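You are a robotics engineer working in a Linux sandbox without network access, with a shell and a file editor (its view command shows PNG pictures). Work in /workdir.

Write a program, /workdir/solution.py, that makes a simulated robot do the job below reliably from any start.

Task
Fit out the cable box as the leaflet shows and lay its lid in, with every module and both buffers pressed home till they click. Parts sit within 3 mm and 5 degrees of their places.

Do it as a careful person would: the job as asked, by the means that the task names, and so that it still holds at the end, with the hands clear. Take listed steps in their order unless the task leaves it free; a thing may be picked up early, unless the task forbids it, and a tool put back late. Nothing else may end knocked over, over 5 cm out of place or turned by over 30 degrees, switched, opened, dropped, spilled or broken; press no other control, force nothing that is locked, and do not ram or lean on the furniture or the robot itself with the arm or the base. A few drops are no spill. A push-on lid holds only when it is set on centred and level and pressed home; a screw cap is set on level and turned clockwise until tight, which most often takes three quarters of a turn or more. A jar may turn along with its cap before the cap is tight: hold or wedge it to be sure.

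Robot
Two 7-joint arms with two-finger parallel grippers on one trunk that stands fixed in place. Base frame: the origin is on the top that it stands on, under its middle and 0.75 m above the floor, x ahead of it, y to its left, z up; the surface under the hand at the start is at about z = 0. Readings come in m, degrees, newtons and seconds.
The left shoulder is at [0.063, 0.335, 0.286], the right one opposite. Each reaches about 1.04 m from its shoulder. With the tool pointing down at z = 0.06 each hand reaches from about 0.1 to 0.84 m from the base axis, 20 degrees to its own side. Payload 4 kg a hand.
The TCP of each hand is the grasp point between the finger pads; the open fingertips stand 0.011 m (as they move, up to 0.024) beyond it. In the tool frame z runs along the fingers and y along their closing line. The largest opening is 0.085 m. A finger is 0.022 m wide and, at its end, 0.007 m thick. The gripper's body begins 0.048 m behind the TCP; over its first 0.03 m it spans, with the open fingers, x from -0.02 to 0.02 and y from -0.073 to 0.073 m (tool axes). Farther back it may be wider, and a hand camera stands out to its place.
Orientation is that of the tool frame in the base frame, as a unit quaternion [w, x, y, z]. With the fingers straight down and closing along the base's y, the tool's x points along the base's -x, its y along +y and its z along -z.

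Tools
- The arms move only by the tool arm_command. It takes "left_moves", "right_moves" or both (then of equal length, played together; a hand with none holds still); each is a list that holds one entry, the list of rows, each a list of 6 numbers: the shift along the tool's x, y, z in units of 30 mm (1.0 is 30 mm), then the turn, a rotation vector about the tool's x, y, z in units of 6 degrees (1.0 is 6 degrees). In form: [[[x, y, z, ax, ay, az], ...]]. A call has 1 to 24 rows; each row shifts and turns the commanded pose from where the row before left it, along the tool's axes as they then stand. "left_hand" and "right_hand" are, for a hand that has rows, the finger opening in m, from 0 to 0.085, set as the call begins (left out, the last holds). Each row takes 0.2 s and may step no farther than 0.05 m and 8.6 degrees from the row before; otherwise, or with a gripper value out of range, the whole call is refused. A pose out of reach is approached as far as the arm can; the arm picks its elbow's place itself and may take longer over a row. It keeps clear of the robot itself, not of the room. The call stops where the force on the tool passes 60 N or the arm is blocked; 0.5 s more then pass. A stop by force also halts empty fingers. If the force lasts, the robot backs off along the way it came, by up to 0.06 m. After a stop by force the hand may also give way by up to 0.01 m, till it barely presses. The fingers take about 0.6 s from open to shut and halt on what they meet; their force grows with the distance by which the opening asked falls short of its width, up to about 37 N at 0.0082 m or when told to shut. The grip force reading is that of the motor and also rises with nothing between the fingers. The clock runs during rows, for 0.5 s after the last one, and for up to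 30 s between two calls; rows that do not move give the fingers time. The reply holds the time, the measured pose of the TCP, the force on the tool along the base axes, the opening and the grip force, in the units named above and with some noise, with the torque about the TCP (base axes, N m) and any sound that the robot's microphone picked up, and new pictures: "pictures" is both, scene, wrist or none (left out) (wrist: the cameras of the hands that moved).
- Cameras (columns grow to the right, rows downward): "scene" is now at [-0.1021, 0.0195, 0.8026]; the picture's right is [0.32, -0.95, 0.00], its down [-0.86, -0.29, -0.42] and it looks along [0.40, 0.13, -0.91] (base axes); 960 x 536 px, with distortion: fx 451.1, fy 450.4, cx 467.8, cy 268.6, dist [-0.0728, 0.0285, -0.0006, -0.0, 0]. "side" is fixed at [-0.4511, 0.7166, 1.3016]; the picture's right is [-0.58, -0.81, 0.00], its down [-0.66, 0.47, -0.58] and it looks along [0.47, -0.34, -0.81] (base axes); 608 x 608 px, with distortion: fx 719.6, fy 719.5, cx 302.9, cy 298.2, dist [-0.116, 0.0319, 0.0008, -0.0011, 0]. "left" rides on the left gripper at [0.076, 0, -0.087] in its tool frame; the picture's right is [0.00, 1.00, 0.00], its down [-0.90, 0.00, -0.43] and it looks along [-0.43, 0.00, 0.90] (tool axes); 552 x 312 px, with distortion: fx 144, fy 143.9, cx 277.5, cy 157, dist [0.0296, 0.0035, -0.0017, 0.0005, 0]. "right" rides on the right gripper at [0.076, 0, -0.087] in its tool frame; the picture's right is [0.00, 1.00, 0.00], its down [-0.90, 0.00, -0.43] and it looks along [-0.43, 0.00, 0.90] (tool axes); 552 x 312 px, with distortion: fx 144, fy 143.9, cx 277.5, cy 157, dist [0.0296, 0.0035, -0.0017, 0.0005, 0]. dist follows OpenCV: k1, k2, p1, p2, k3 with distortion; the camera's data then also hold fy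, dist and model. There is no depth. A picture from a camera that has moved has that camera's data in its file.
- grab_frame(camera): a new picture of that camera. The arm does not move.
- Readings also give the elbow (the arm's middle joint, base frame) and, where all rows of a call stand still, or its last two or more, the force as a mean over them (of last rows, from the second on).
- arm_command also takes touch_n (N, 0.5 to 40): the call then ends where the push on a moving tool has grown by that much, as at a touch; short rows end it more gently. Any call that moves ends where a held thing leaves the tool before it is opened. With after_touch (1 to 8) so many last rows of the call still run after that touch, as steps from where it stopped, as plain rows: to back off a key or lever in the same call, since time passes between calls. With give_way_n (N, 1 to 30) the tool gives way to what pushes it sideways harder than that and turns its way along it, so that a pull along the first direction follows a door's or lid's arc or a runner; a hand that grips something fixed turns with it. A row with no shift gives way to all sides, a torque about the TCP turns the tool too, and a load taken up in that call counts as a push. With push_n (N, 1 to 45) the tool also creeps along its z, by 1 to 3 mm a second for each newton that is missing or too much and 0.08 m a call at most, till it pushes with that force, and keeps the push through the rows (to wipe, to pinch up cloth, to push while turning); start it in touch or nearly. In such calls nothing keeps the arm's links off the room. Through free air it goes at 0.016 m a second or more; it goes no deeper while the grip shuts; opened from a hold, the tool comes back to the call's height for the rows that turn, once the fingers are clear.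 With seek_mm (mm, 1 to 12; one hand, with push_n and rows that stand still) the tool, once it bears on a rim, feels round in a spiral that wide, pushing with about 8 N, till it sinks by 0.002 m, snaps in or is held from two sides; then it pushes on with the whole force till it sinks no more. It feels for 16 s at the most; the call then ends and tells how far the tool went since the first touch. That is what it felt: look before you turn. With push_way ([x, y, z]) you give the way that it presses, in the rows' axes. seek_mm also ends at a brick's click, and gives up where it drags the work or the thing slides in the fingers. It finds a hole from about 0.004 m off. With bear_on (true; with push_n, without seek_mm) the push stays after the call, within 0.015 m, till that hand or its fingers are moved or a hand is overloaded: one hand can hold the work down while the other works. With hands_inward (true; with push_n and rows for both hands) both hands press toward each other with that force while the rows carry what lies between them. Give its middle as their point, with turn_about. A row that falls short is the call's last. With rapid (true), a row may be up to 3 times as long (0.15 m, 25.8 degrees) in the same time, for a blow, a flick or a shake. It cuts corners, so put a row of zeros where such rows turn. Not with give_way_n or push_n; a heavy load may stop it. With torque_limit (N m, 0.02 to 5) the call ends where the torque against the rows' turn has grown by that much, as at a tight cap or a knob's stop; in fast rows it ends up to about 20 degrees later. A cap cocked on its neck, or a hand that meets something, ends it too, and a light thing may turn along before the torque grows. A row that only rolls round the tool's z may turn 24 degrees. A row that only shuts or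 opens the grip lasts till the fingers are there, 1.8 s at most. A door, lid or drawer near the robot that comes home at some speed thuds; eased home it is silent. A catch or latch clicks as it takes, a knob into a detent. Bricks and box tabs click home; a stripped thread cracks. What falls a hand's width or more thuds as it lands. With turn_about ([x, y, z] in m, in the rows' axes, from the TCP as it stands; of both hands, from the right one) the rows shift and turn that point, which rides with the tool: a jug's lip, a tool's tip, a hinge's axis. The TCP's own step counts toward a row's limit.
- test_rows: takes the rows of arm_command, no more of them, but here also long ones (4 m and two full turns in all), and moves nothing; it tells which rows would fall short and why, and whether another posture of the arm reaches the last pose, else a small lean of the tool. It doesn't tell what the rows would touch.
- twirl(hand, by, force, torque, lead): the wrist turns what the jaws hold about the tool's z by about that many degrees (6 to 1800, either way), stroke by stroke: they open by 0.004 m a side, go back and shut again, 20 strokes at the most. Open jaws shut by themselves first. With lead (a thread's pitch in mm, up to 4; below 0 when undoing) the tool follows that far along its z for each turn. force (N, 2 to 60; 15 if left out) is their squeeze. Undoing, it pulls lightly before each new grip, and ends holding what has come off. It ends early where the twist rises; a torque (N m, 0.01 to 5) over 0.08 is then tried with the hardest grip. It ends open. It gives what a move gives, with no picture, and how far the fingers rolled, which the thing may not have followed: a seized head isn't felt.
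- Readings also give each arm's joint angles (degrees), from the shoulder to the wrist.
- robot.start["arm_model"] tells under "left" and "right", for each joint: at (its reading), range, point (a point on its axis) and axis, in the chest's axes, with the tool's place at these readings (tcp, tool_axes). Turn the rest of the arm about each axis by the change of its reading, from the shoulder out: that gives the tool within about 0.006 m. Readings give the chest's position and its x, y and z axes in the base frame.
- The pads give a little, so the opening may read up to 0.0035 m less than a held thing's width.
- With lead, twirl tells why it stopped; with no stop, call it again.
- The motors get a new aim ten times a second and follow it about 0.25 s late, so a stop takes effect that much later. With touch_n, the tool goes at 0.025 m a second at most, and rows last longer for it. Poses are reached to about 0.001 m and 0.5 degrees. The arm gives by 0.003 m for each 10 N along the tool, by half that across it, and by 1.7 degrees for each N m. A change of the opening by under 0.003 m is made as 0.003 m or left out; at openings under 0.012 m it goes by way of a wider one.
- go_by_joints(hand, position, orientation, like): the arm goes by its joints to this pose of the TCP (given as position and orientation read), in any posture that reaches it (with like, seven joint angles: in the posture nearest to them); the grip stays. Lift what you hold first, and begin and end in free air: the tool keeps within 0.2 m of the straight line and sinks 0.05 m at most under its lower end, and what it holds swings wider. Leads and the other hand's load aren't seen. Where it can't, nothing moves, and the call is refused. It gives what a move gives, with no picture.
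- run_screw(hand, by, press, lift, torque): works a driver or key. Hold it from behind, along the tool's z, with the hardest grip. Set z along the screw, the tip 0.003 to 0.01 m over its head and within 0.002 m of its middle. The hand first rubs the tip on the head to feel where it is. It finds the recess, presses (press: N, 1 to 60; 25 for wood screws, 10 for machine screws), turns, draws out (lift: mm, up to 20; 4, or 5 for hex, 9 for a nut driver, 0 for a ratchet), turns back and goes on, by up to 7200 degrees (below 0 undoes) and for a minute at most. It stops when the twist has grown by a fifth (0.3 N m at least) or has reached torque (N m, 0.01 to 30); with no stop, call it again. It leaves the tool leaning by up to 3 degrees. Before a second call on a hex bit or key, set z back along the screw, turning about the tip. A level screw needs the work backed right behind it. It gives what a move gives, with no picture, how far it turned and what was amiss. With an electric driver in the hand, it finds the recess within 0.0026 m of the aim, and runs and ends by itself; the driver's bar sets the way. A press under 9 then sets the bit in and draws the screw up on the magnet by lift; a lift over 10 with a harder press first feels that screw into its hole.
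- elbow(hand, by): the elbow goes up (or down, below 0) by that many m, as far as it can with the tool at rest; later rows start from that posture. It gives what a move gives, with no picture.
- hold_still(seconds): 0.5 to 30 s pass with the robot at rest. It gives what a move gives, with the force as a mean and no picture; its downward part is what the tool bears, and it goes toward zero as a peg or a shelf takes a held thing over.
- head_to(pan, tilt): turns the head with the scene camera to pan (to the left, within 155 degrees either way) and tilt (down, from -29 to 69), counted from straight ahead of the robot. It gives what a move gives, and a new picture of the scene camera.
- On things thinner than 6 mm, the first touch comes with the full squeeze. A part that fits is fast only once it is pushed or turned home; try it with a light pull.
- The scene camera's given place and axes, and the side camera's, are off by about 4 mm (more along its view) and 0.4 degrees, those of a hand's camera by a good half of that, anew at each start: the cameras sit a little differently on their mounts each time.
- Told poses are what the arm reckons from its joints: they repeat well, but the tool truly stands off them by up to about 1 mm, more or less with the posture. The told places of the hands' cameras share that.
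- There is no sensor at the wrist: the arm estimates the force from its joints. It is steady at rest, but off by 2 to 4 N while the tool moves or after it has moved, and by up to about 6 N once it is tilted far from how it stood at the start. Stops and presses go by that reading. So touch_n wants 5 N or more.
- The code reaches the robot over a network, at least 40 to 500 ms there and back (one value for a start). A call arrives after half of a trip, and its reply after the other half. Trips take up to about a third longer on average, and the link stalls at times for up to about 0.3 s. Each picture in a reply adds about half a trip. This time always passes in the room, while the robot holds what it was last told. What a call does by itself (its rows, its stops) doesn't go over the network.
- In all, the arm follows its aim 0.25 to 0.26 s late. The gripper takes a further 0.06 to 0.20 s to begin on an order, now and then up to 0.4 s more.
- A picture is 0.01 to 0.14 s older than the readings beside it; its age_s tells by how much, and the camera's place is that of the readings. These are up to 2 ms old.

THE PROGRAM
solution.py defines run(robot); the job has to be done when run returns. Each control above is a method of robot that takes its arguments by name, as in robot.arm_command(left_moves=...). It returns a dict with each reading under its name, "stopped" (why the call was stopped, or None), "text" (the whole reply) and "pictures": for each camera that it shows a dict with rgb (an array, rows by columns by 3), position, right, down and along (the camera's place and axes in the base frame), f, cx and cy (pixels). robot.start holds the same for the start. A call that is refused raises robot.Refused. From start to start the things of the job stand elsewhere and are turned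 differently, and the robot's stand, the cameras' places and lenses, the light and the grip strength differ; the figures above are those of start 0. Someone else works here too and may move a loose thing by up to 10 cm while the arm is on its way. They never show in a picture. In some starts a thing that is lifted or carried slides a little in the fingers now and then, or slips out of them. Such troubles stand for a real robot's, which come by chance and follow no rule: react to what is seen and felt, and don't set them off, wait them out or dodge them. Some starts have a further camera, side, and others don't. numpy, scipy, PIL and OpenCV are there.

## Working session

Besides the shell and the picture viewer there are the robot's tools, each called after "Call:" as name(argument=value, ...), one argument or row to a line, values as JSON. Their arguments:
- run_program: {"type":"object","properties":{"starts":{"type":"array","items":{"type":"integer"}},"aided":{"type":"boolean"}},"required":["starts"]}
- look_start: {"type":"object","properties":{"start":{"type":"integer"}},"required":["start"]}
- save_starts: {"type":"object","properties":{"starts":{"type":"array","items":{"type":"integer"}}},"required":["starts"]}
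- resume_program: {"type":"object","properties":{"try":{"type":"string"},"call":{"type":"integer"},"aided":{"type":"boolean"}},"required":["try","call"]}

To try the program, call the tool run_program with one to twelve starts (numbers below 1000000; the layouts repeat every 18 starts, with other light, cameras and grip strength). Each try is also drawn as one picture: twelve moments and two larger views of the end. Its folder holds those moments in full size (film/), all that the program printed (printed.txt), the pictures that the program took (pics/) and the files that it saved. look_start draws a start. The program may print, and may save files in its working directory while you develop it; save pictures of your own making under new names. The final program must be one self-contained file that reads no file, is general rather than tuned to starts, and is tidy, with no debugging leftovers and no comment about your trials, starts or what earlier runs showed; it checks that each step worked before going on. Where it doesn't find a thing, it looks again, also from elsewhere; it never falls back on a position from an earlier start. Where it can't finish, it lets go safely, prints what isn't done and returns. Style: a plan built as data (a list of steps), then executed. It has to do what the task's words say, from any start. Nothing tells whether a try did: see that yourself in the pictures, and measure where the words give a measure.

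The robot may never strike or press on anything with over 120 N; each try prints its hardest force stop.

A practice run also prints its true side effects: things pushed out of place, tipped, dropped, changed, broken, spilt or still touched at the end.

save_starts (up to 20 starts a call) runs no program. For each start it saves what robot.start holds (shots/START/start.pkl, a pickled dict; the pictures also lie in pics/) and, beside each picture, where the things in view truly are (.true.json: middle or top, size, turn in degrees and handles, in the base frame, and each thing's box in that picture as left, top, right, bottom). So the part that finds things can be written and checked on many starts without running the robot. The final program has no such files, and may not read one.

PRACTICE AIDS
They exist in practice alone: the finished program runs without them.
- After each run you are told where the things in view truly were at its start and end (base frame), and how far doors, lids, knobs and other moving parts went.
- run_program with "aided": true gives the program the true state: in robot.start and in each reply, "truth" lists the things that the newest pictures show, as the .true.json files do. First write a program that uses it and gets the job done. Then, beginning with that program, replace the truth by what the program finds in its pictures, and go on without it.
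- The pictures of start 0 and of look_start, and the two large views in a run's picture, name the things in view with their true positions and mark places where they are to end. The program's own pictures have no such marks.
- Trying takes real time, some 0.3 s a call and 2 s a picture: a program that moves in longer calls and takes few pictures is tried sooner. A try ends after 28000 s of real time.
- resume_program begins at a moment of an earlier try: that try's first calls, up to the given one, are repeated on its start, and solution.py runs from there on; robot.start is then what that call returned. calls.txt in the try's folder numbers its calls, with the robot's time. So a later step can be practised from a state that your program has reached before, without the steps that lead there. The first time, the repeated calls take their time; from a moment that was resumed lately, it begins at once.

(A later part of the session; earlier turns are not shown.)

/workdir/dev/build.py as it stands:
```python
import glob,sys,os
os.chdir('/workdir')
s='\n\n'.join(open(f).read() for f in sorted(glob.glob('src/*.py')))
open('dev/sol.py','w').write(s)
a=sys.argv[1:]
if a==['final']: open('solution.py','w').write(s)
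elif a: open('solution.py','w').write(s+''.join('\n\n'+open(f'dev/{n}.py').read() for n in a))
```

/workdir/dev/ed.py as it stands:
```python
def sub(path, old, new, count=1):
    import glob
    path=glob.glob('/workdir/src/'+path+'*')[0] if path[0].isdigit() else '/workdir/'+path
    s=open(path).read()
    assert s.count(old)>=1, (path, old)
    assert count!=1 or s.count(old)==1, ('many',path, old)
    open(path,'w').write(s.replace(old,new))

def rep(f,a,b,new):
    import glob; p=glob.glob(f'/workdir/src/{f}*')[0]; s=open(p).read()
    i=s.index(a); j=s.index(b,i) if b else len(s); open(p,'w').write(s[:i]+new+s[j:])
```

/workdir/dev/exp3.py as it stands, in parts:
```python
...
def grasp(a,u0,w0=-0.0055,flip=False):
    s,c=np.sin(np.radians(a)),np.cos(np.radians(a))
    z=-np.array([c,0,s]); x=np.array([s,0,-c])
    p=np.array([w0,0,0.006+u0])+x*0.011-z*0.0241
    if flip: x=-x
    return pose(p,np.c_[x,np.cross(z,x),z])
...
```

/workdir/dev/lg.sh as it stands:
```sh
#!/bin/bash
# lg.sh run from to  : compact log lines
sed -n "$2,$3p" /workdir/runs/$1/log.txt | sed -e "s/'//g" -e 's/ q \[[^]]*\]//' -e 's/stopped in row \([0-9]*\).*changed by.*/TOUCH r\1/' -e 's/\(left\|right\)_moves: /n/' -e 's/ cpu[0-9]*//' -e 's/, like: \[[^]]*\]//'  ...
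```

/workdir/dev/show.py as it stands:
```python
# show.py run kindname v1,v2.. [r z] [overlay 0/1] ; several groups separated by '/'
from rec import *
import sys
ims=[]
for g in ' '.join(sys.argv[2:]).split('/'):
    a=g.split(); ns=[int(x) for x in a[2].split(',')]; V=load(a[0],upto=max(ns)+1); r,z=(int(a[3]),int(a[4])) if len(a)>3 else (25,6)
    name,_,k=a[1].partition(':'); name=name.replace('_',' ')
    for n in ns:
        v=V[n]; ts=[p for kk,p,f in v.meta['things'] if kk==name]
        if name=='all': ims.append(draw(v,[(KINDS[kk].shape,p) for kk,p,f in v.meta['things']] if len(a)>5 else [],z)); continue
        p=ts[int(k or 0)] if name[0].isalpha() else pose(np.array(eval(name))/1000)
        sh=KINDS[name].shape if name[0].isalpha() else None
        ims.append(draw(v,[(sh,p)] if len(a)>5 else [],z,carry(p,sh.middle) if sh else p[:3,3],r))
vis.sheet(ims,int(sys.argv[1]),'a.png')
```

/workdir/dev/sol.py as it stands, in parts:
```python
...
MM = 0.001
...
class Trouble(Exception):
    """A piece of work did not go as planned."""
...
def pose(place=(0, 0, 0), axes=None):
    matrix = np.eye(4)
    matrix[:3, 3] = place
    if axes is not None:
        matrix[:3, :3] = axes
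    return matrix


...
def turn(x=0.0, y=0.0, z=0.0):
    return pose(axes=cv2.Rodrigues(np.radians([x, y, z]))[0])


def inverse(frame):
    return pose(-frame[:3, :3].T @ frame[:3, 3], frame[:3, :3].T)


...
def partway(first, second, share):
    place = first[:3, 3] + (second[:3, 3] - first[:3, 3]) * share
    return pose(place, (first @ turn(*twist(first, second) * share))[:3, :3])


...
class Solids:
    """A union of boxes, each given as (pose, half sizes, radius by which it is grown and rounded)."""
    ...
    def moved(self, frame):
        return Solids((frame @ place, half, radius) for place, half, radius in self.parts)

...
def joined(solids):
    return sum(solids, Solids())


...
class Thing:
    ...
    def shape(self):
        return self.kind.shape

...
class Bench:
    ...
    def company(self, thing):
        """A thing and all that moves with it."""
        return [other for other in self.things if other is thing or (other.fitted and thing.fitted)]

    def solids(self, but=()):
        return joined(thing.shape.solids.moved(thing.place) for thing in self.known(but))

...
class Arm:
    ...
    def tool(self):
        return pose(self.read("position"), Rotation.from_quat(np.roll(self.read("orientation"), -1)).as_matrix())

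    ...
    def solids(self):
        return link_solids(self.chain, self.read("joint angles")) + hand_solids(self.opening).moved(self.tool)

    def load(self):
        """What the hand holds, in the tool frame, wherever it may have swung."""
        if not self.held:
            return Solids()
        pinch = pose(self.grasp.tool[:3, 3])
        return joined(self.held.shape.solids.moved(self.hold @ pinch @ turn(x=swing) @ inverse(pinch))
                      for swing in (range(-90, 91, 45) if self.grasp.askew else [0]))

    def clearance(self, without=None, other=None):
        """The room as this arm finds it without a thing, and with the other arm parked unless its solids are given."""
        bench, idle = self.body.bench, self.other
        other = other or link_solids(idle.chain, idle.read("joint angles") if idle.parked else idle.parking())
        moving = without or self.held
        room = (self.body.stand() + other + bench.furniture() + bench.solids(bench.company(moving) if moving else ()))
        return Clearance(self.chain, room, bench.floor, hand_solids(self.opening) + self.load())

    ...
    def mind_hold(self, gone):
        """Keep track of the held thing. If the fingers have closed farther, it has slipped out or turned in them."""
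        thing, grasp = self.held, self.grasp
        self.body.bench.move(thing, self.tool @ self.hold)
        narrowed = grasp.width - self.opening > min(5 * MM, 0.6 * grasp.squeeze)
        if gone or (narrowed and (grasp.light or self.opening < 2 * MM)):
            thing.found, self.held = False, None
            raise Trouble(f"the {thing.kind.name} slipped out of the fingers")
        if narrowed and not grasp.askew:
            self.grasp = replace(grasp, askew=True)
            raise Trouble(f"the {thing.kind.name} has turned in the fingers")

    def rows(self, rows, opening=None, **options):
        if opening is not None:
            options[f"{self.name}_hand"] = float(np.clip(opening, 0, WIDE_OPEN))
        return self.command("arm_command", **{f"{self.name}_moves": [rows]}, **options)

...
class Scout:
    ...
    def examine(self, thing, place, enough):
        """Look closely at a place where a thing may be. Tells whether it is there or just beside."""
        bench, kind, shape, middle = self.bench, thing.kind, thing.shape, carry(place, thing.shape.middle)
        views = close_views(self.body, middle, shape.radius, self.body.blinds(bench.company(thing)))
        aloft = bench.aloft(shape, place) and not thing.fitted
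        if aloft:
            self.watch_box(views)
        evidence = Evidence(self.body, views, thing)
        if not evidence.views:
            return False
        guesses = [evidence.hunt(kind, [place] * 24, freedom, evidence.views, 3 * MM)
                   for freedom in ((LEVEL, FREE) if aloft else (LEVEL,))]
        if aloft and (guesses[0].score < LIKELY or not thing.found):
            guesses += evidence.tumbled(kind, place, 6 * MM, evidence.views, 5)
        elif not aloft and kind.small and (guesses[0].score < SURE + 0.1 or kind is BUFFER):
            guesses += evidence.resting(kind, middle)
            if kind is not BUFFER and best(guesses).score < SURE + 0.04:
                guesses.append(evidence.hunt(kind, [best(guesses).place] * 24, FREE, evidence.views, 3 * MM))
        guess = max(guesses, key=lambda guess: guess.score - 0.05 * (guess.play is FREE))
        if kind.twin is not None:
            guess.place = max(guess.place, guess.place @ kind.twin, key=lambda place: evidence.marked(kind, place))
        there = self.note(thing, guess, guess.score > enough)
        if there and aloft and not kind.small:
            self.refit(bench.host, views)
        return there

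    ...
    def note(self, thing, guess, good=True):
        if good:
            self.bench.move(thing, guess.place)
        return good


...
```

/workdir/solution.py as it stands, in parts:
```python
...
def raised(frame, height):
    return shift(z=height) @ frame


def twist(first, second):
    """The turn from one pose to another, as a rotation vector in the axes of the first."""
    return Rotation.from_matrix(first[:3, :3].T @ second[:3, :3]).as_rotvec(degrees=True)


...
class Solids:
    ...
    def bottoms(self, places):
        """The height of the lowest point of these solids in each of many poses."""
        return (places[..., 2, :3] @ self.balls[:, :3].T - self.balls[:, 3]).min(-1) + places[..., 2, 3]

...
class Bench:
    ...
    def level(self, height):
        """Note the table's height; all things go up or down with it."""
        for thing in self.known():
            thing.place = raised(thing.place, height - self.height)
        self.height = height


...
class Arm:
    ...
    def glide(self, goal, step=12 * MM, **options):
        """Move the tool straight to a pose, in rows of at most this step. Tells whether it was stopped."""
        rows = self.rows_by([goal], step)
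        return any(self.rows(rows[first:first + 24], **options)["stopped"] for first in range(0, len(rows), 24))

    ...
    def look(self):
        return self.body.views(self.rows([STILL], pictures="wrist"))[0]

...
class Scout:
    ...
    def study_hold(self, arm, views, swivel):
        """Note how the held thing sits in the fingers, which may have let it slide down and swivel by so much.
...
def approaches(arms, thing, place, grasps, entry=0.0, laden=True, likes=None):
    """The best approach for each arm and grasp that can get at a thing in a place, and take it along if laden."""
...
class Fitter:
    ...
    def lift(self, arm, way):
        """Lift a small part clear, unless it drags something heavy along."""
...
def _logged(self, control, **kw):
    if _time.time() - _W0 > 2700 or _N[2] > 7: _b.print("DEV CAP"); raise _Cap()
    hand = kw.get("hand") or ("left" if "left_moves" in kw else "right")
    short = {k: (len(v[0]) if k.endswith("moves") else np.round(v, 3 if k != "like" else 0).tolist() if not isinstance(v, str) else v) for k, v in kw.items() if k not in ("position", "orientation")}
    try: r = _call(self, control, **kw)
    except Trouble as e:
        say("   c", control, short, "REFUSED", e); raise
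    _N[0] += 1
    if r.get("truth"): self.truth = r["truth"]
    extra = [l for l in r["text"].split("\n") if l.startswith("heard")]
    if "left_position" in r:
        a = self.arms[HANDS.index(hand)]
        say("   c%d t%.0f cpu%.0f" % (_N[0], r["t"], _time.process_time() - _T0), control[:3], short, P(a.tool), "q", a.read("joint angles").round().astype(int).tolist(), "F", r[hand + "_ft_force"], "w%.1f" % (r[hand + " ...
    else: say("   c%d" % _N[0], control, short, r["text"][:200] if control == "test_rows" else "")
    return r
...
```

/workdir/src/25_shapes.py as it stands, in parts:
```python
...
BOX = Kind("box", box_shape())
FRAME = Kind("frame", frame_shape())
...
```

View /workdir/runs/046_start126/film.png

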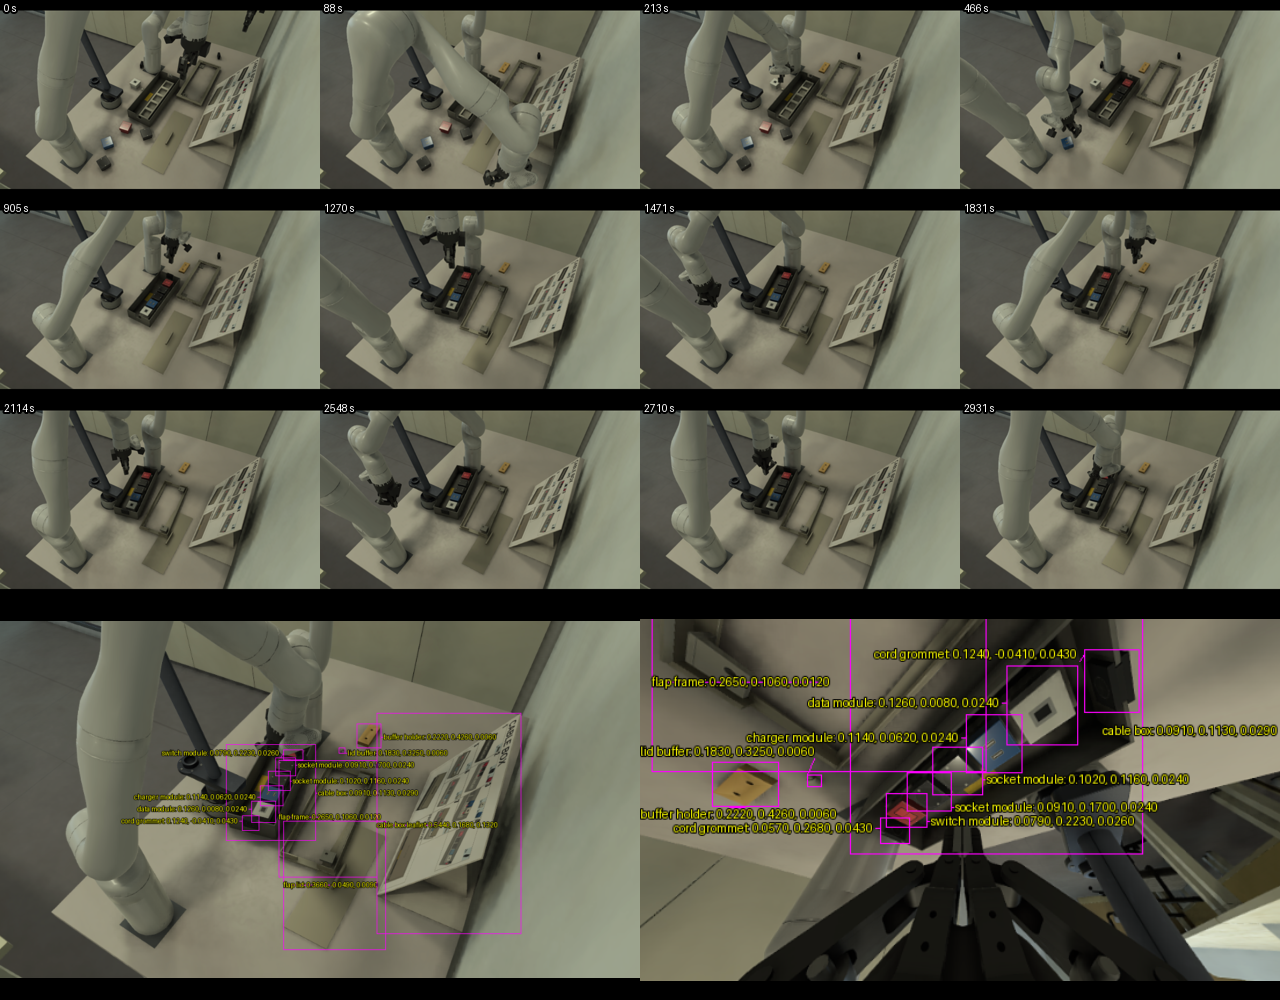

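```bash
cd /workdir/runs && for f in 0[2-4]*/log.txt; do awk -v f=${f%/*} '/^STEP/{st=$3" "$4} match($0,/ w[0-9.]+ /){w=substr($0,RSTART,RLENGTH); if(k>0){printf "%s",w; k--; if(!k)print ""} else if(/left the tool/){printf "%s %s %s prev%s:%s",f,st,$4,pw,w; k=3}; pw=w}' $f; done | cut -c1-110; cd ../dev; python show.py 2 046_start126 all 3,4 25 1 2>&1 | tail -3
```

```text
022_start26 the charger go_ prev w44.4 : w0.0  w0.0  w0.0  w0.0 
022_start26 a grommet go_ prev w12.0 : w0.0  w0.0  w0.0  w0.0 
022_start26 the frame arm prev w17.6 : w0.0  w0.0  w0.0  w0.0 
022_start26 the lid go_ prev w6.8 : w0.0  w0.0  w0.0  w0.0 
022_start28 the switch go_ prev w44.7 : w0.0  w0.0  w0.0  w0.0 
022_start28 the charger arm prev w44.7 : w4.4  w0.0  w0.0  w0.0 
022_start28 a buffer go_ prev w12.5 : w0.0  w0.0  w0.0  w0.0 
022_start28 a buffer go_ prev w12.5 : w0.0  w0.0  w0.0  w0.0 
023_start41 a grommet go_ prev w11.6 : w0.0  w0.0  w0.0  w0.0 
023_start41 a grommet arm prev w38.0 : w0.0  w0.0  w0.0  w0.0 
023_start47  go_ prev w4.1 : w0.0  w0.0  w0.0  w0.0 
023_start47 the switch go_ prev w44.8 : w0.0  w0.0  w0.0  w0.0 
023_start47 the switch go_ prev w44.8 : w0.0  w0.0  w0.0  w0.0 
023_start50 the charger go_ prev w44.8 : w0.0  w0.0  w0.0  w0.0 
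023_start50 a grommet go_ prev w12.0 : w0.0  w0.0  w0.0  w0.0 
024_start53 a socket go_ prev w44.9 : w0.0  w0.0  w0.0  w0.0 
025_start58 a grommet go_ prev w11.6 : w0.0  w0.0  w0.0  w0.0 
025_start58 a grommet go_ prev w0.0 : w0.0  w0.0  w0.0  w0.0 
025_start58 a grommet go_ prev w38.0 : w0.0 027_start58 a grommet go_ prev w33.2 : w35.6  w35.6  w35.6  w35.6 
029_start58  go_ prev w33.6 : w32.8  w0.0  w0.0  w0.0 
030_start58 a grommet go_ prev w29.6 : w0.0  w0.0  w0.0  w0.0 
030_start58 a grommet arm prev w29.6 : w0.0  w0.0  w0.0  w0.0 
030_start58 a grommet go_ prev w29.6 : w0.0  w0.0  w0.0  w0.0 
031_start58  arm prev w29.6 : w26.8  w26.8  w26.8  w26.8 
031_start58  arm prev w29.6 : w23.6  w23.6  w23.6  w23.6 
031_start58  arm prev w1.6 : w0.0 033_start58  go_ prev w29.6 : w26.8  w26.8  w26.8  w26.8 
034_start73 a socket go_ prev w44.9 : w0.0  w0.0  w0.0  w0.0 
034_start73 a grommet arm prev w11.5 : w0.0  w0.0  w0.0  w0.0 
034_start73 a grommet go_ prev w29.5 : w26.4  w26.4  w26.4  w26.4 
034_start73 the frame go_ prev w17.3 : w0.0  w0.0  w0.0  w0.0 
034_start73 a buffer arm prev w32.9 : w0.0  w32.9  w32.9  w32.9 
034_start77 a grommet go_ prev w11.6 : w0.0  w0.0  w0.0  w0.0 
034_start78 the data go_ prev w44.7 : w0.0  w0.0  w0.0  w0.0 
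034_start78 a grommet arm prev w12.0 : w0.0  w0.0  w0.0  w0.0 
036_start84 a buffer go_ prev w54.0 : w28.8  w26.0  w23.2  w25.2 
036_start85 the frame arm prev w17.7 : w0.0  w0.0  w0.0  w0.0 
037_start94 a grommet go_ prev w9.6 : w0.0  w0.0  w0.0  w0.0 
037_start95 a socket go_ prev w44.8 : w0.0  w0.0  w0.0  w0.0 
037_start95 a grommet arm prev w0.0 : w0.0  w0.0  w0.0  w0.0 
037_start95 a grommet go_ prev w30.0 : w26.8  w26.8  w26.8  w26.8 
037_start95 a grommet go_ prev w29.6 : w26.4  w26.4  w26.4  w26.4 
037_start95 the frame arm prev w11.6 : w0.0  w0.0  w0.0  w0.0 
037_start95 a buffer arm prev w12.4 : w0.0  w0.0  w0.0  w0.0 
040_start102 the switch go_ prev w44.8 : w0.0  w0.0  w0.0  w0.0 
040_start102 a socket arm prev w44.8 : w14.4  w0.0  w0.0  w0.0 
040_start103 the lid arm prev w6.7 : w0.0  w0.0  w0.0  w0.0 
040_start103 the lid go_ prev w6.7 : w0.0  w0.0  w0.0  w0.0 
040_start114 the switch go_ prev w44.9 : w0.0  w0.0  w0.0  w0.0 
040_start115 a buffer go_ prev w16.3 : w0.0  w0.0  w0.0  w0.0 
040_start115 a buffer go_ prev w11.5 : w0.0  w0.0  w0.0  w0.0 
043_start102 a grommet go_ prev w12.0 : w0.0  w0.0  w0.0  w0.0 
044_start116 the switch go_ prev w44.7 : w0.0  w0.0  w0.0  w0.0 
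044_start116 the charger go_ prev w44.7 : w0.0  w0.0  w0.0  w0.0 
044_start116 a grommet go_ prev w11.9 : w0.0  w0.0  w0.0  w0.0 
044_start116 a grommet go_ prev w11.3 : w0.0  w0.0  w0.0  w0.0 
044_start116 a grommet go_ prev w29.6 : w26.7  w26.7  w26.7  w26.7 
044_start121 a socket arm prev w44.7 : w0.0  w0.0  w0.0  w0.0 
044_start121 the data go_ prev w45.2 : w0.0  w0.0  w0.0  w0.0 
044_start121 a grommet go_ prev w2.3 : w0.0  w0.0  w0.0  w0.0 
044_start121 a grommet go_ prev w11.7 : w0.0  w0.0  w0.0  w0.0 
044_start126 a grommet arm prev w12.1 : w0.0  w0.0  w0.0  w0.0 
044_start126 the frame go_ prev w3.6 : w0.0  w0.0  w0.0  w0.0 
044_start131 the switch arm prev w45.3 : w20.8  w0.0  w0.0  w0.0 
044_start131 a grommet go_ prev w12.1 : w0.0  w0.0  w0.0  w0.0 
044_start133 a buffer go_ prev w12.1 : w0.0  w0.0  w0.0  w0.0 
044_start133 a buffer arm prev w32.0 : w0.0  w32.8  w32.8  w32.8 
044_start145 a socket go_ prev w44.7 : w0.0  w0.0  w0.0  w0.0 
044_start145 a grommet go_ prev w2.4 : w0.0  w0.0  w0.0  w0.0 
045_start126 the frame go_ prev w6.8 : w0.0  w0.0  w0.0  w0.0 
045_start126 the frame go_ prev w18.0 : w0.0  w0.0  w0.0  w0.0 
045_start126 the frame go_ prev w17.6 : w0.0  w0.0  w0.0  w0.0 
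045_start126 the frame go_ prev w18.0 : w0.0  w0.0  w0.0  w0.0 
046_start126 the frame arm prev w19.6 : w19.3  w18.4  w36.7  w13.1 
```

View /workdir/dev/a.png

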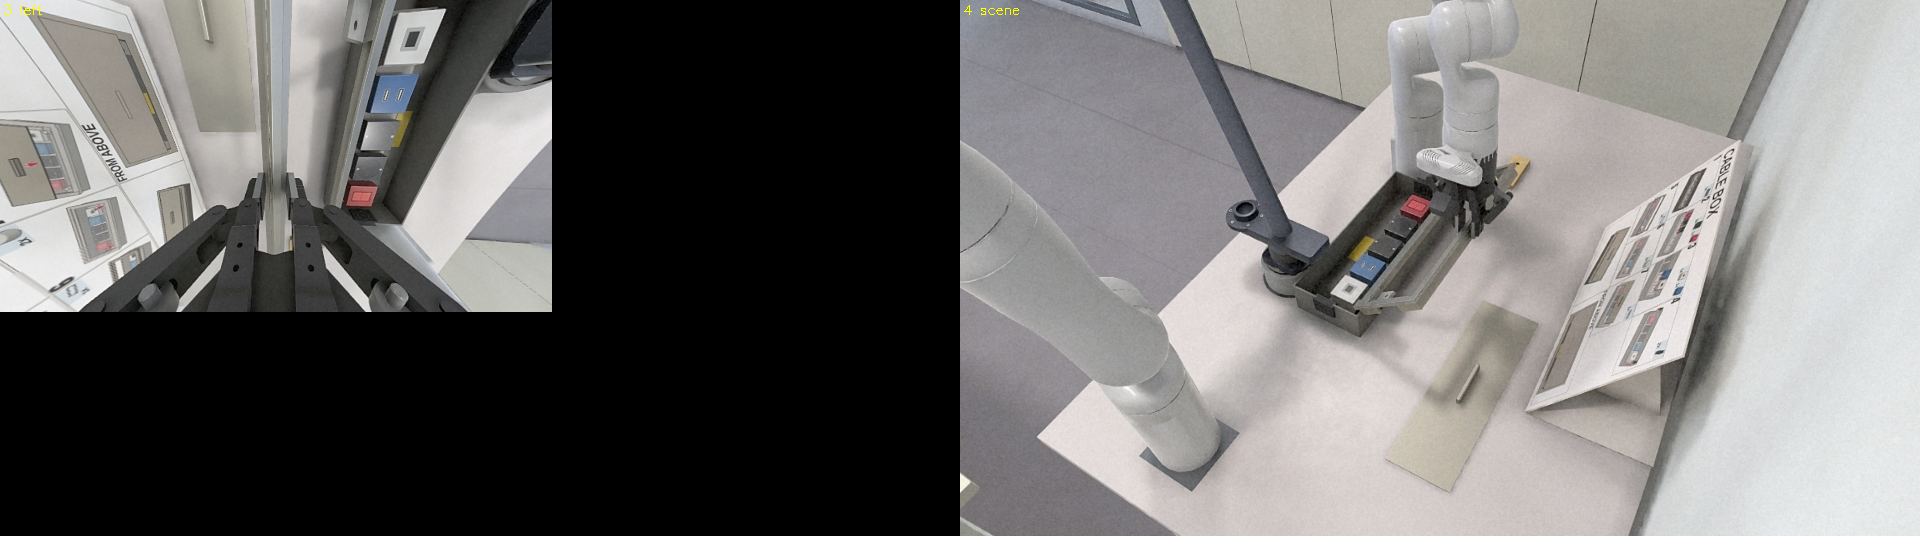

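```bash
cd /workdir && grep "^ note" runs/046_start126/log.txt | sed -n 3,14p; cat src/45_planner.py; grep -n -A6 "^def partway" src/10_geometry.py
```

```text
 note frame (209.8 120.3 122.6 | yaw -89.3 tilt 1.6) sup 0.39 shown 919 score 0.00 ok
 note box (195.5 122.3 -0.3 | yaw -90.7 tilt 0.0) sup 0.17 shown 526 score 0.00 REJECTED
 note box (90.6 114.5 -0.3 | yaw -77.8 tilt 0.0) sup 0.56 shown 1894 score 0.41 REJECTED
 note box (90.4 114.0 -0.3 | yaw -77.8 tilt 0.0) sup 0.49 shown 902 score 0.41 REJECTED
 note box (90.3 115.0 -0.3 | yaw -77.7 tilt 0.0) sup 0.50 shown 2432 score 0.37 REJECTED
 note box (90.2 113.6 -0.3 | yaw -77.8 tilt 0.0) sup 0.60 shown 962 score 0.44 REJECTED
 note box (90.3 114.5 -0.3 | yaw -77.6 tilt 0.0) sup 0.57 shown 2179 score 0.40 REJECTED
 note box (90.0 116.7 -0.3 | yaw -77.6 tilt 0.0) sup 0.49 shown 1082 score 0.41 REJECTED
 note box (90.6 114.7 -0.3 | yaw -77.7 tilt 0.0) sup 0.55 shown 2113 score 0.39 REJECTED
 note box (90.5 114.0 -0.3 | yaw -77.8 tilt 0.0) sup 0.52 shown 904 score 0.42 REJECTED
 note box (90.7 113.5 -0.3 | yaw -77.7 tilt 0.0) sup 0.51 shown 2439 score 0.37 REJECTED
 note box (90.1 113.6 -0.3 | yaw -77.8 tilt 0.0) sup 0.61 shown 960 score 0.44 REJECTED
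# ---------------------------------------------------------------- keeping clear of things

MARGIN = 10 * MM
LINK_RADIUS = 0.07
SWIVELS = (0, 25, -25, 50, -50)
ELBOW_UP_FOLDS = ((8, 139, 33), (22, 118, 40), (-8, 130, 58), (8, 90, 82))
UPRIGHT_FOLDS = ((-12, 25, 15), (8, 25, 15))
MAST = (drum(55, (0, 45)) + rod((0, 0, 0), (0, 0, 0.06), 0.042) + block((-112, 82), 32, (82, 102))
        + block((-100, -50), 25, (100, 118)) + rod((0, 0, 0.1), (-0.155, 0, 0.72), 0.024)
        + rod((-0.13, 0, 0.78), (-0.11, 0, 0.85), 0.1))


def link_solids(chain, posture):
    """An arm without its hand."""
    joints = chain.forward(np.array([posture]))[1][0]
    return rod(chain.shoulder, joints[3], 0.06) + rod(joints[3], joints[5], 0.055)


def foot_solids(chain):
    foot = pose((*chain.shoulder[:2], 0))
    return (rod((0, 0, 0), (0, 0, 0.2), 0.048) + rod((0, 0, 0.22), (0, 0, 0.29), 0.068)
            + block(51, 51, (0, 3)) + block((-62, -30), 28, (0, 110), 8)).moved(foot)


class Clearance:
    """Tells how near one arm, with what it holds, comes to the room, and finds ways through it."""

    def __init__(self, chain, room, floor, hand):
        self.chain, self.room, self.floor, self.hand = chain, room, floor, hand

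    def of_hand(self, tools):
        return np.minimum(self.hand.gaps_to(self.room, tools), self.hand.bottoms(tools) - self.floor)

    def of_links(self, postures):
        joints = self.chain.forward(postures)[1]
        centres = np.concatenate([np.linspace(joints[:, 1], joints[:, 3], 9)[4:],
                                  np.linspace(joints[:, 3], joints[:, 5], 7)[1:]])
        return np.minimum(self.room.gaps(centres), centres[..., 2] - self.floor).min(0) - LINK_RADIUS

    def of_arm(self, postures):
        postures = np.asarray(postures)
        return np.minimum(self.of_hand(self.chain.forward(postures)[0]), self.of_links(postures))

    def postures(self, strokes):
        """For each stroke, a row of tool poses, the posture to begin it in and its cost, infinite if out of reach."""
        chosen, costs = np.zeros((len(strokes), 7)), np.full(len(strokes), np.inf)
        wrists = strokes[..., :3, 3] - self.chain.hand * strokes[..., :3, 2] - self.chain.shoulder
        near = (np.abs(np.linalg.norm(wrists, axis=-1) - 0.485) < 0.245).all(1)
        for swivel, bend in itertools.product(SWIVELS, (1, -1)):
            open_ = np.flatnonzero(near & np.isinf(costs))
            if not len(open_):
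                break
            found, slack = self.chain.solve(strokes[open_].reshape(-1, 4, 4), swivel, bend)
            good = (slack > 2) & (found[:, 3] > 20) & (np.abs(found[:, 4]) < 125) & (np.abs(found[:, 5]) > 8)
            good[good] = self.of_links(found[good]) > MARGIN
            cost = np.where(good, 4 / np.maximum(slack, 1) + np.abs(found[:, 6]) / 400 + abs(swivel) / 20, np.inf)
            found = found.reshape(len(open_), -1, 7)
            smooth = np.ptp(found, axis=1).max(1) < 60
            chosen[open_], costs[open_] = found[:, 0], np.where(smooth, cost.reshape(len(open_), -1).max(1), np.inf)
        return chosen, costs

    def passes(self, start, end):
        postures = np.linspace(start, end, 3 + int(np.abs(end - start).max() / 2))
        return all(gaps.min() > min(MARGIN, gaps[0] - MM, max(gaps[-1] - MM, 0))
                   for gaps in (self.of_links(postures), self.of_hand(self.chain.forward(postures)[0])))

    def waypoints(self, start, goal, strays):
        """Postures by which a route may lead: over its ends, folded ones, and so many strays round each of them."""
        postures = []
        for end in (start, goal):
            tool = self.chain.forward(end[None])[0][0]
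            lifted, slack = self.chain.solve([raised(tool, height) for height in (0.04, 0.1, 0.2, 0.3)],
                                             end[2] * self.chain.signs[2], np.sign(end[5] * self.chain.signs[5]))
            postures += list(lifted[slack > 1])
        for swing in np.unique(np.clip(np.add.outer((start[0], goal[0]), (-40, 0, 40)), -170, 170)):
            postures += [folded(swing, fold, roll) for fold in ELBOW_UP_FOLDS + UPRIGHT_FOLDS
                         for roll in (start[6], goal[6])]
        centres = np.repeat([start, goal] * 8 + postures, strays, 0)
        postures = np.vstack([postures, np.random.default_rng(0).normal(centres, 15)])
        return list(postures[(self.of_arm(postures) > MARGIN) & (self.chain.slack(postures) > 2)])

    def route(self, start, goal, peril=None, strays=0):
        """The shortest and least perilous chain of postures from start to goal whose straight joint moves are clear."""
        nodes = np.array([start, goal] + self.waypoints(start, goal, strays))
        costs = np.linalg.norm((nodes[:, None] - nodes) * (1, 1, 1, 1, 0.6, 0.6, 0.4), axis=2) + 5
        if peril:
            passing = np.linspace(nodes[:, None], nodes, 9)[1:4:2].reshape(-1, 7)
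            perils = peril(self.chain.forward(passing)[0][:, :3, 3]).reshape(2, *costs.shape).mean(0)
            costs *= 1 + (perils + perils.T) / 2
        checked = set()
        while True:
            lengths, previous = dijkstra(costs, indices=1, return_predecessors=True)
            if np.isinf(lengths[0]):
                if strays > 2:
                    raise Trouble("there is no clear way for the arm")
                return self.route(start, goal, peril, strays + 2)
            path = [0]
            while path[-1] != 1:
                path.append(previous[path[-1]])
            for leg in zip(path, path[1:]):
                if leg not in checked and not self.passes(*nodes[list(leg)]):
                    costs[leg] = costs[leg[::-1]] = np.inf
                    break
                checked.add(leg)
            else:
                return nodes[path]


def folded(swing, fold, roll):
    return np.array([swing, fold[0], 0, fold[1], 0, fold[2], roll], float)
72:def partway(first, second, share):
73-    place = first[:3, 3] + (second[:3, 3] - first[:3, 3]) * share
74-    return pose(place, (first @ turn(*twist(first, second) * share))[:3, :3])
75-
76-
77-def between(first, second, step, angle):
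78-    """Poses along the straight way from the first pose (left out) to the second."""
```

```bash
cd /workdir/dev
python - <<'E'
from ed import sub, rep
sub('64','''        there = self.note(thing, guess, guess.score > enough)
''','''        hidden = 0.015 * (len(bench.company(thing)) - 1) * (kind is BOX)
        there = self.note(thing, guess, guess.score + hidden > enough)
''')
rep('55','    def load(self):','    def clearance(','''    def load(self):
        """What the hand holds, in the tool frame, wherever it may have swung or may yet sag."""
        if not self.held:
            return Solids()
        pinch, holds = pose(self.grasp.tool[:3, 3]), [self.hold]
        if self.grasp.askew:
            holds += [self.hold @ pinch @ turn(x=swing) @ inverse(pinch) for swing in (-90, -45, 45, 90)]
        elif self.held.kind is FRAME:
            holds.append(partway(inverse(self.grasp.tool), self.hold, 1.5))
        return joined(self.held.shape.solids.moved(hold) for hold in holds)

''')
rep('55','        if gone or (narrowed and','    def rows(','''        if narrowed and (gone or grasp.light or self.opening < 2 * MM):
            thing.found, self.held = False, None
            raise Trouble(f"the {thing.kind.name} slipped out of the fingers")
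        if (narrowed or gone) and not grasp.askew:
            self.grasp = replace(grasp, askew=True)
            raise Trouble(f"the {thing.kind.name} has turned in the fingers")

''')
E
sed -n 50,105p ../src/25_shapes.py
```

```text
@dataclass(eq=False)
class Grasp:
    """The tool's pose in a part's frame. A light grasp squeezes little and reaches as far down as the table allows.
    In one that has gone askew, the part has turned in the fingers by an unknown angle."""
    tool: np.ndarray
    width: float
    cost: float
    spares: tuple
    light: bool = False
    askew: bool = False

    @property
    def squeeze(self):
        """By how much the opening asked falls short of the part's width."""
        return 3.2 * MM if self.light else self.width


def fingertip(opening):
    """How far the fingertips stand beyond the TCP."""
    return np.sqrt(0.05715 ** 2 - (opening / 2 - 0.0055) ** 2) - 0.033


@cache
def hand_solids(opening):
    """The gripper and its camera in the tool frame."""
    half, tip = opening / 2 / MM, fingertip(opening) / MM
    joint, knee = np.array([0, half + 26, tip - 51]), np.array([0, 55 + half / 5.3, -60 - half / 1.7])
    finger = (block(11, (half, half + 7), (tip - 37, tip)) + block(7.5, (half + 1, half + 13), (tip - 37, tip - 6.5), 1)
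              + block(14, (half, half + 26), (tip - 54, tip - 37), 4)
              + rod((joint + (6, 0, 0)) * MM, (knee + (6, 0, 0)) * MM, 9 * MM).paired("x"))
    return (finger.paired("y") + block(21, 56, (-102, -47), 15) + rod((0, 0, -0.12), (0, 0, -0.31), 0.046)
            + block((-56, -28), 22, (-120, -78), 8) + block((36, 103), 22, (-119, -75), 20)
            + block((28, 80), 48, (-168, -135), 12))


def pinches(point, closing, width, holds, leans=range(-165, 181, 15), spares=(20, 12, 7), cost=0, light=False):
    """Grasps round a point. A hold tells how far the fingertips reach past it, and how far they lie beside it;
    a spare by how much wider the fingers may open."""
    frame = pose(np.array(point) * MM) @ closing
    return [Grasp(frame @ turn(y=lean) @ DOWN @ turn(z=flip) @ shift(beside * MM, 0, past * MM - fingertip(width * MM)),
                  width * MM, rank, spares, light)
            for rank, (past, beside) in enumerate(holds, cost) for lean in leans for flip in (0, 180)]


def pokes(point, closing=ALONG_Y, width=0):
    """Poses from which to press on a point of a part's top: the fingertips' lowest edge is just over it."""
    frame = pose(np.add(point, (0, 0, 8)) * MM) @ closing
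    tips = [frame @ turn(y=lean) @ shift(-np.sign(lean) * 10 * MM, 0, fingertip(width * MM))
            for lean in range(-45, 46, 15)]
    return [Grasp(tip @ DOWN @ turn(z=flip), width * MM, 0, (0,)) for tip in tips for flip in (0, 180)]


class Shape:
    """A rigid part. Its x runs along the box, its y to the box's back and its z up from its foot."""
```

```bash
cd /workdir/dev && python - <<'E'
from ed import sub, rep
sub('75','''            self.lift(arm, take)
        if place is seat:
''','''            self.lift(arm, take)
        if part.kind is FRAME:
            give = self.allow_for_droop(arm, give, place, step.entry * (place is seat))
        if place is seat:
''')
sub('75','''    def lay_down(self, way, place):''','''    def allow_for_droop(self, arm, way, place, entry):
        """Look at the lifted frame. If it droops, raise it clear and give an approach in which the hand leans to
        keep it level."""
        self.scout.study_hold(arm, [arm.look()], 0)
        grasp = replace(arm.grasp, tool=inverse(arm.hold))
        if np.linalg.norm(twist(arm.grasp.tool, grasp.tool)) < 6:
            return way
        arm.glide(raised(arm.tool, max(self.bench.height + 30 * MM - arm.load().bottoms(arm.tool), 0)))
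        return approaches([arm], arm.held, place, [grasp], entry).get((arm, grasp), way)

    def lay_down(self, way, place):''')
sub('64','np.arange(0, 25, 2)','np.arange(0, 33, 2)')
E
python build.py harness resume x_one; awk 'length>120' ../src/*.py; sed -i 's/_N\[2\] > 7/_N[2] > 3/' ../solution.py
```

```text
(no output)
```

Call:
resume_program(
  try="044_start126",
  call=429,
)

```text
start 126: the program ran to its end; ended at 1085 s after 44 calls; force stops 0; side effects: none; picture: runs/047_start126/film.png
truly, at the start (base frame, m): cable box middle [0.196, 0.121, 0.029], turned -90.0 degrees; cord grommet middle [0.369, 0.63, 0.015], turned 25.0 degrees; cord grommet middle [-0.009, 0.312, 0.015], turned 19.0 degrees; flap frame middle [0.349, 0.359, 0.011], turned -89.0 degrees; flap lid middle [0.366, -0.049, 0.009], turned -89.0 degrees; switch module middle [0.166, -0.104, 0.016], turned 101.0 degrees; socket module middle [0.267, -0.087, 0.016], turned -129.0 degrees; socket module middle [0.189, -0.295, 0.016], turned 66.0 degrees; charger module middle [0.144, -0.212, 0.016], turned -127.0 degrees; data module middle [0.048, 0.156, 0.016], turned 176.0 degrees; lid buffer middle [0.183, 0.325, 0.006], turned 153.0 degrees; lid buffer middle [0.102, 0.149, 0.006], turned -175.0 degrees; cable box leaflet middle [0.544, 0.168, 0.132], turned -87.0 degrees; buffer holder middle [0.222, 0.426, 0.006], turned -89.0 degrees
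truly, at the end (base frame, m): cable box middle [0.196, 0.122, 0.029], turned -90.0 degrees; cord grommet middle [0.195, -0.037, 0.043], turned -90.0 degrees; cord grommet middle [0.197, 0.28, 0.043], turned 90.0 degrees; flap frame middle [0.196, 0.121, 0.054], turned -90.0 degrees; flap lid middle [0.366, -0.049, 0.009], turned -89.0 degrees; switch module middle [0.209, 0.231, 0.026], turned 90.0 degrees; socket module middle [0.208, 0.176, 0.024], turned -91.0 degrees; socket module middle [0.208, 0.121, 0.024], turned -90.0 degrees; charger module middle [0.208, 0.066, 0.024], turned 90.0 degrees; data module middle [0.207, 0.011, 0.024], turned 90.0 degrees; lid buffer middle [0.183, 0.325, 0.006], turned 153.0 degrees; lid buffer middle [0.102, 0.149, 0.006], turned -175.0 degrees
```

```bash
cd /workdir && dev/lg.sh 047_start126 19 62 130; echo; python dev/build.py harness resume x_hang; sed -i 's/_N\[2\] > 7/_N[2] > 3/' solution.py
```

```text
c441 t1031 arm {n9, touch_n: 6} (410.0 360.3 23.7 -268.9 0.3) F [0.0, -2.0, 0.2] w24.8  TOUCH r4
c442 t1032 arm {n1} (409.4 360.3 25.0 -268.9 0.4) F [-1.6, -1.1, 0.9] w24.8
c443 t1033 arm {n1, left_hand: 0.0} (409.6 360.2 25.0 -268.9 0.4) F [-1.1, -0.9, 1.0] w17.6
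c444 t1034 arm {n2} (409.1 360.4 29.6 -268.9 0.3) F [-0.4, -0.8, -3.9] w17.6
c445 t1036 arm {n6} (410.2 361.0 92.9 -268.9 0.2) F [-1.8, -1.1, -5.7] w17.6
c446 t1037 arm {n1, pictures: wrist} (410.0 360.9 92.6 -268.9 0.3) F [-1.8, -1.1, -5.7] w17.6 v3
note frame (358.2 360.2 50.1 -89.2 19.4) sup 0.81 shown 373 score 0.00 ok
hold [ 0.1 -5.9 18.3] [19.7 -0.3  0.2]
c447 t1039 arm {n2} (410.1 360.7 115.0 -268.9 0.3) F [-0.6, -1.1, -6.7] w17.6
c448 t1041 go_ {hand: left} (410.4 361.2 154.9 -268.9 0.3) F [-0.5, -0.7, -5.6] w17.6
c449 t1043 go_ {hand: left} (258.5 121.9 146.1 89.8 19.5) F [-1.6, -0.7, -4.7] w17.6
c451 t1044 arm {n1, pictures: wrist} (258.5 121.8 145.8 89.8 19.5) F [-1.9, -0.5, -5.0] w17.6 v4
c452 grab_frame {camera: scene} v5
c453 grab_frame {camera: side} v6
note frame (194.4 122.1 120.4 -90.2 0.8) sup 0.67 shown 932 score 0.00 ok
hold [ 0.  -5.8 20.8] [18.7  0.   0.1]
note box (196.0 122.6 -0.3 -90.3 0.0) sup 0.82 shown 545 score 0.00 ok
c454 t1049 arm {n12, touch_n: 6} (258.9 121.8 89.8 89.9 19.0) F [-1.0, -0.8, -5.5] w17.6
c455 t1050 arm {n1, pictures: wrist} (259.0 121.8 90.1 89.9 19.0) F [-1.1, -0.9, -5.4] w17.6 v7
c456 grab_frame {camera: scene} v8
c457 grab_frame {camera: side} v9
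note frame (195.4 122.0 63.2 -90.3 1.5) sup 0.59 shown 892 score 0.00 ok
hold [ 0.1 -6.5 21.6] [17.5 -0.   0.2]
note box (195.4 123.1 -0.3 -90.3 0.0) sup 0.78 shown 379 score 0.00 ok
c458 t1054 arm {n1, touch_n: 6} (258.7 122.3 91.7 -270.0 17.4) F [-2.4, -2.2, -4.0] w17.6
c459 t1055 arm {n3, touch_n: 6} (258.1 123.3 88.7 -270.0 17.3) F [-1.2, -2.0, -5.6] w17.6
c460 t1057 arm {n16, touch_n: 6} (258.2 122.8 85.1 -270.0 17.3) F [-2.2, -2.9, -3.5] w17.6  TOUCH r5
c461 t1058 arm {n14, touch_n: 6} (258.3 122.8 85.1 -270.0 17.4) F [-2.2, -3.0, -3.6] w17.6  TOUCH r3
c462 t1062 arm {n2, push_n: 10, seek_mm: 4, push_way: [0.003, -0.299, 0.954]} (261.2 121.6 70.1 89.5 19.2) F [-1.0, -3.4, -3.0] w1
c463 t1063 arm {n4, touch_n: 6} (261.3 121.7 70.1 89.5 19.2) F [-1.5, -3.6, -3.4] w17.6  TOUCH r4
c464 t1065 arm {n4, touch_n: 6} (261.4 121.7 70.1 89.6 19.5) F [-1.2, -3.1, -3.5] w17.6  TOUCH r4
entered True [1.  2.2 1. ]
c465 t1066 arm {n1, left_hand: 0.038} (261.3 121.7 70.2 89.6 19.3) F [-0.1, -2.5, -1.0] w37.3
c466 t1067 arm {n3} (261.2 121.6 86.9 89.4 19.3) F [-2.4, -1.6, 0.2] w37.3
c467 t1069 arm {n5} (258.8 121.9 146.8 89.7 19.8) F [-1.8, -1.1, 1.3] w37.3
misfit frame aside 2.8 high 0.9 askew 2.0
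```

Call:
resume_program(
  try="044_start126",
  call=444,
)

```text
start 126: the program ran to its end; ended at 1336 s after 113 calls; force stops 0; side effects: none; picture: runs/048_start126/film.png
truly, at the start (base frame, m): cable box middle [0.196, 0.121, 0.029], turned -90.0 degrees; cord grommet middle [0.369, 0.63, 0.015], turned 25.0 degrees; cord grommet middle [-0.009, 0.312, 0.015], turned 19.0 degrees; flap frame middle [0.349, 0.359, 0.011], turned -89.0 degrees; flap lid middle [0.366, -0.049, 0.009], turned -89.0 degrees; switch module middle [0.166, -0.104, 0.016], turned 101.0 degrees; socket module middle [0.267, -0.087, 0.016], turned -129.0 degrees; socket module middle [0.189, -0.295, 0.016], turned 66.0 degrees; charger module middle [0.144, -0.212, 0.016], turned -127.0 degrees; data module middle [0.048, 0.156, 0.016], turned 176.0 degrees; lid buffer middle [0.183, 0.325, 0.006], turned 153.0 degrees; lid buffer middle [0.102, 0.149, 0.006], turned -175.0 degrees; cable box leaflet middle [0.544, 0.168, 0.132], turned -87.0 degrees; buffer holder middle [0.222, 0.426, 0.006], turned -89.0 degrees
truly, at the end (base frame, m): cable box middle [0.191, 0.12, 0.029], turned -91.0 degrees; cord grommet middle [0.189, -0.038, 0.043], turned -91.0 degrees; cord grommet middle [0.194, 0.278, 0.043], turned 89.0 degrees; flap frame middle [0.191, 0.12, 0.054], turned -91.0 degrees; flap lid middle [0.366, -0.049, 0.009], turned -89.0 degrees; switch module middle [0.205, 0.23, 0.026], turned 89.0 degrees; socket module middle [0.204, 0.175, 0.024], turned -91.0 degrees; socket module middle [0.203, 0.12, 0.024], turned -91.0 degrees; charger module middle [0.202, 0.065, 0.024], turned 89.0 degrees; data module middle [0.202,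 0.01, 0.024], turned 89.0 degrees; lid buffer middle [0.102, 0.149, 0.006], turned -175.0 degrees
the frame has turned in the fingers.
there is no clear way for the arm.
the frame slipped out of the fingers.
```

```bash
cd /workdir && dev/lg.sh 048_start126 1 12 150; n=$(grep -n "STEP click a socket into bay 2" runs/044_start126/log.txt | head -1 | cut -d: -f1); sed -n "$((n-22)),${n}p" runs/044_start126/log.txt | grep -v view | sed 's/ q \[[^]]*\]//; s/cpu[0-9]* //' | cut -c1-210; cat dev/clicks.py
```

```text
PRINT While trying to test: the frame has turned in the fingers.
STEP set the frame on the box call 429
c430 t1041 arm {n14, touch_n: 6} (257.9 121.9 221.0 89.7 0.2) F [-1.5, -1.1, -5.5] w6.8
PRINT While trying to set the frame on the box: there is no clear way for the arm.
c431 t1072 arm {n2, touch_n: 6} (257.9 121.6 228.9 89.7 0.2) F [-2.2, -0.9, -5.4] w6.8
c432 t1079 go_ {hand: left} (80.2 534.0 217.8 -180.3 0.3) F [-0.4, -2.6, -5.7] w6.8
c434 t1084 arm {n16, touch_n: 6} (80.1 534.5 160.6 -179.8 0.3) F [-1.7, -2.6, -3.2] w6.8  TOUCH r16
c435 t1085 arm {n1, touch_n: 6} (80.0 533.7 160.9 -179.8 0.4) F [-0.6, -1.7, -1.6] w6.8  TOUCH r1
c436 t1086 arm {n1, touch_n: 6} (80.2 534.5 160.6 -179.8 0.1) F [-1.6, -1.2, -2.9] w6.8  TOUCH r1
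c437 t1087 arm {n1, touch_n: 6} (79.8 533.2 160.7 -179.8 0.3) F [-0.6, -0.2, -3.2] w6.8  TOUCH r1
c438 t1088 arm {n1, touch_n: 6} (79.9 534.1 160.7 -179.8 0.3) F [-0.8, -1.4, -2.9] w6.8  TOUCH r1

   c87 t317 arm {'right_moves': 1, 'pictures': 'wrist'} (208.3 236.0 71.3 | yaw -90.4 tilt 14.7) F [-1.3, -0.3, 2.1] w44.8   
 note switch (207.9 232.5 29.6 | yaw 89.6 tilt 0.4) sup 0.80 shown 82 score 0.00 ok
 hold [ 0.  -0.2  0.1] [-0.  0.  0.]
 note box (196.0 121.8 -0.3 | yaw -90.4 tilt 0.0) sup 0.74 shown 341 score 0.00 ok
   c88 t318 arm {'right_moves': 1, 'touch_n': 6} (208.7 235.2 70.9 | yaw -90.3 tilt 15.2) F [-0.8, 0.0, 1.8] w44.8   
   c89 t319 arm {'right_moves': 3, 'touch_n': 6} (208.8 235.5 67.1 | yaw -90.3 tilt 15.2) F [-2.1, -1.2, 2.6] w44.8   
   c90 t321 arm {'right_moves': 16, 'touch_n': 6} (209.3 236.0 63.1 | yaw -90.3 tilt 15.2) F [-1.0, -1.1, 3.2] w44.8  stopped in row 7 (right hand): the force on the tool changed by as much as was asked; the co
   c91 t322 arm {'right_moves': 14, 'touch_n': 6} (209.3 235.9 63.1 | yaw -90.3 tilt 15.2) F [-0.9, -0.8, 3.2] w44.8  stopped in row 4 (right hand): the force on the tool changed by as much as was asked; the co
   c92 t326 arm {'right_moves': 2, 'push_n': 10, 'seek_mm': 4, 'push_way': [0.262, -0.002, 0.965]} (208.8 235.1 55.0 | yaw -90.5 tilt 15.0) F [0.5, -0.9, 2.5] w44.8  stopped in row 2 (right hand): it sank and b
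   c93 t328 arm {'right_moves': 8, 'touch_n': 6} (208.8 235.2 55.0 | yaw -90.5 tilt 15.0) F [0.7, -0.6, 2.2] w44.8  stopped in row 4 (right hand): the force on the tool changed by as much as was asked; the comm
   c94 t329 arm {'right_moves': 8, 'touch_n': 6} (208.8 235.2 55.0 | yaw -90.5 tilt 15.0) F [0.7, -0.5, 2.1] w44.8  stopped in row 4 (right hand): the force on the tool changed by as much as was asked; the comm
   c95 t334 arm {'right_moves': 23, 'touch_n': 25} (208.6 236.1 47.5 | yaw -90.4 tilt 14.9) F [0.5, -2.3, 2.8] w44.8 ['heard: snap'] stopped in row 20 (right hand): the force on the tool changed by as much as w
 entered True [-0.8 -0.2 -1.9]
   c96 t335 arm {'right_moves': 1, 'right_hand': 0.057} (208.1 234.8 47.6 | yaw -90.5 tilt 15.0) F [0.1, -0.4, 2.0] w57.2   
   c97 t337 arm {'right_moves': 4} (208.4 235.2 70.8 | yaw -90.4 tilt 14.9) F [-1.2, -0.6, -1.9] w57.2   
   c98 t338 arm {'right_moves': 5} (208.7 235.2 131.0 | yaw -90.4 tilt 14.8) F [-0.9, 1.7, -0.6] w57.2   
 misfit switch aside 0.8 high -1.9 askew 0.2
   c99 t339 arm {'right_moves': 1, 'pictures': 'wrist'} (208.6 235.1 130.3 | yaw -90.5 tilt 15.0) F [-1.0, 1.6, -0.7] w57.2   
 note box (196.0 122.2 -0.3 | yaw -90.4 tilt 0.0) sup 0.80 shown 369 score 0.00 ok
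PRINT Done: click the switch into bay 1.
STEP click a socket into bay 2 call 99
import glob,re,sys
for f in sorted(glob.glob('/workdir/runs/0*/log.txt')):
    r=f.split('/')[-2]
    if r<sys.argv[1]: continue
    step,heard,tops=None,[],[]
    for i,l in enumerate(open(f)):
        if l.startswith('STEP'): step,heard,tops,i0,ent=l[5:].split(' call')[0],[],[],i+1,''
        heard+=re.findall(r"heard: ([a-z, ]+)",l)
        if l.startswith(' top'): tops.append(l.split()[-1])
        if l.startswith(' entered'): ent=l.strip()
        if l.startswith('PRINT Done: click') and not any('snap' in h or 'click' in h for h in heard): print(r,i0,i+1,step,heard,tops,ent)
```

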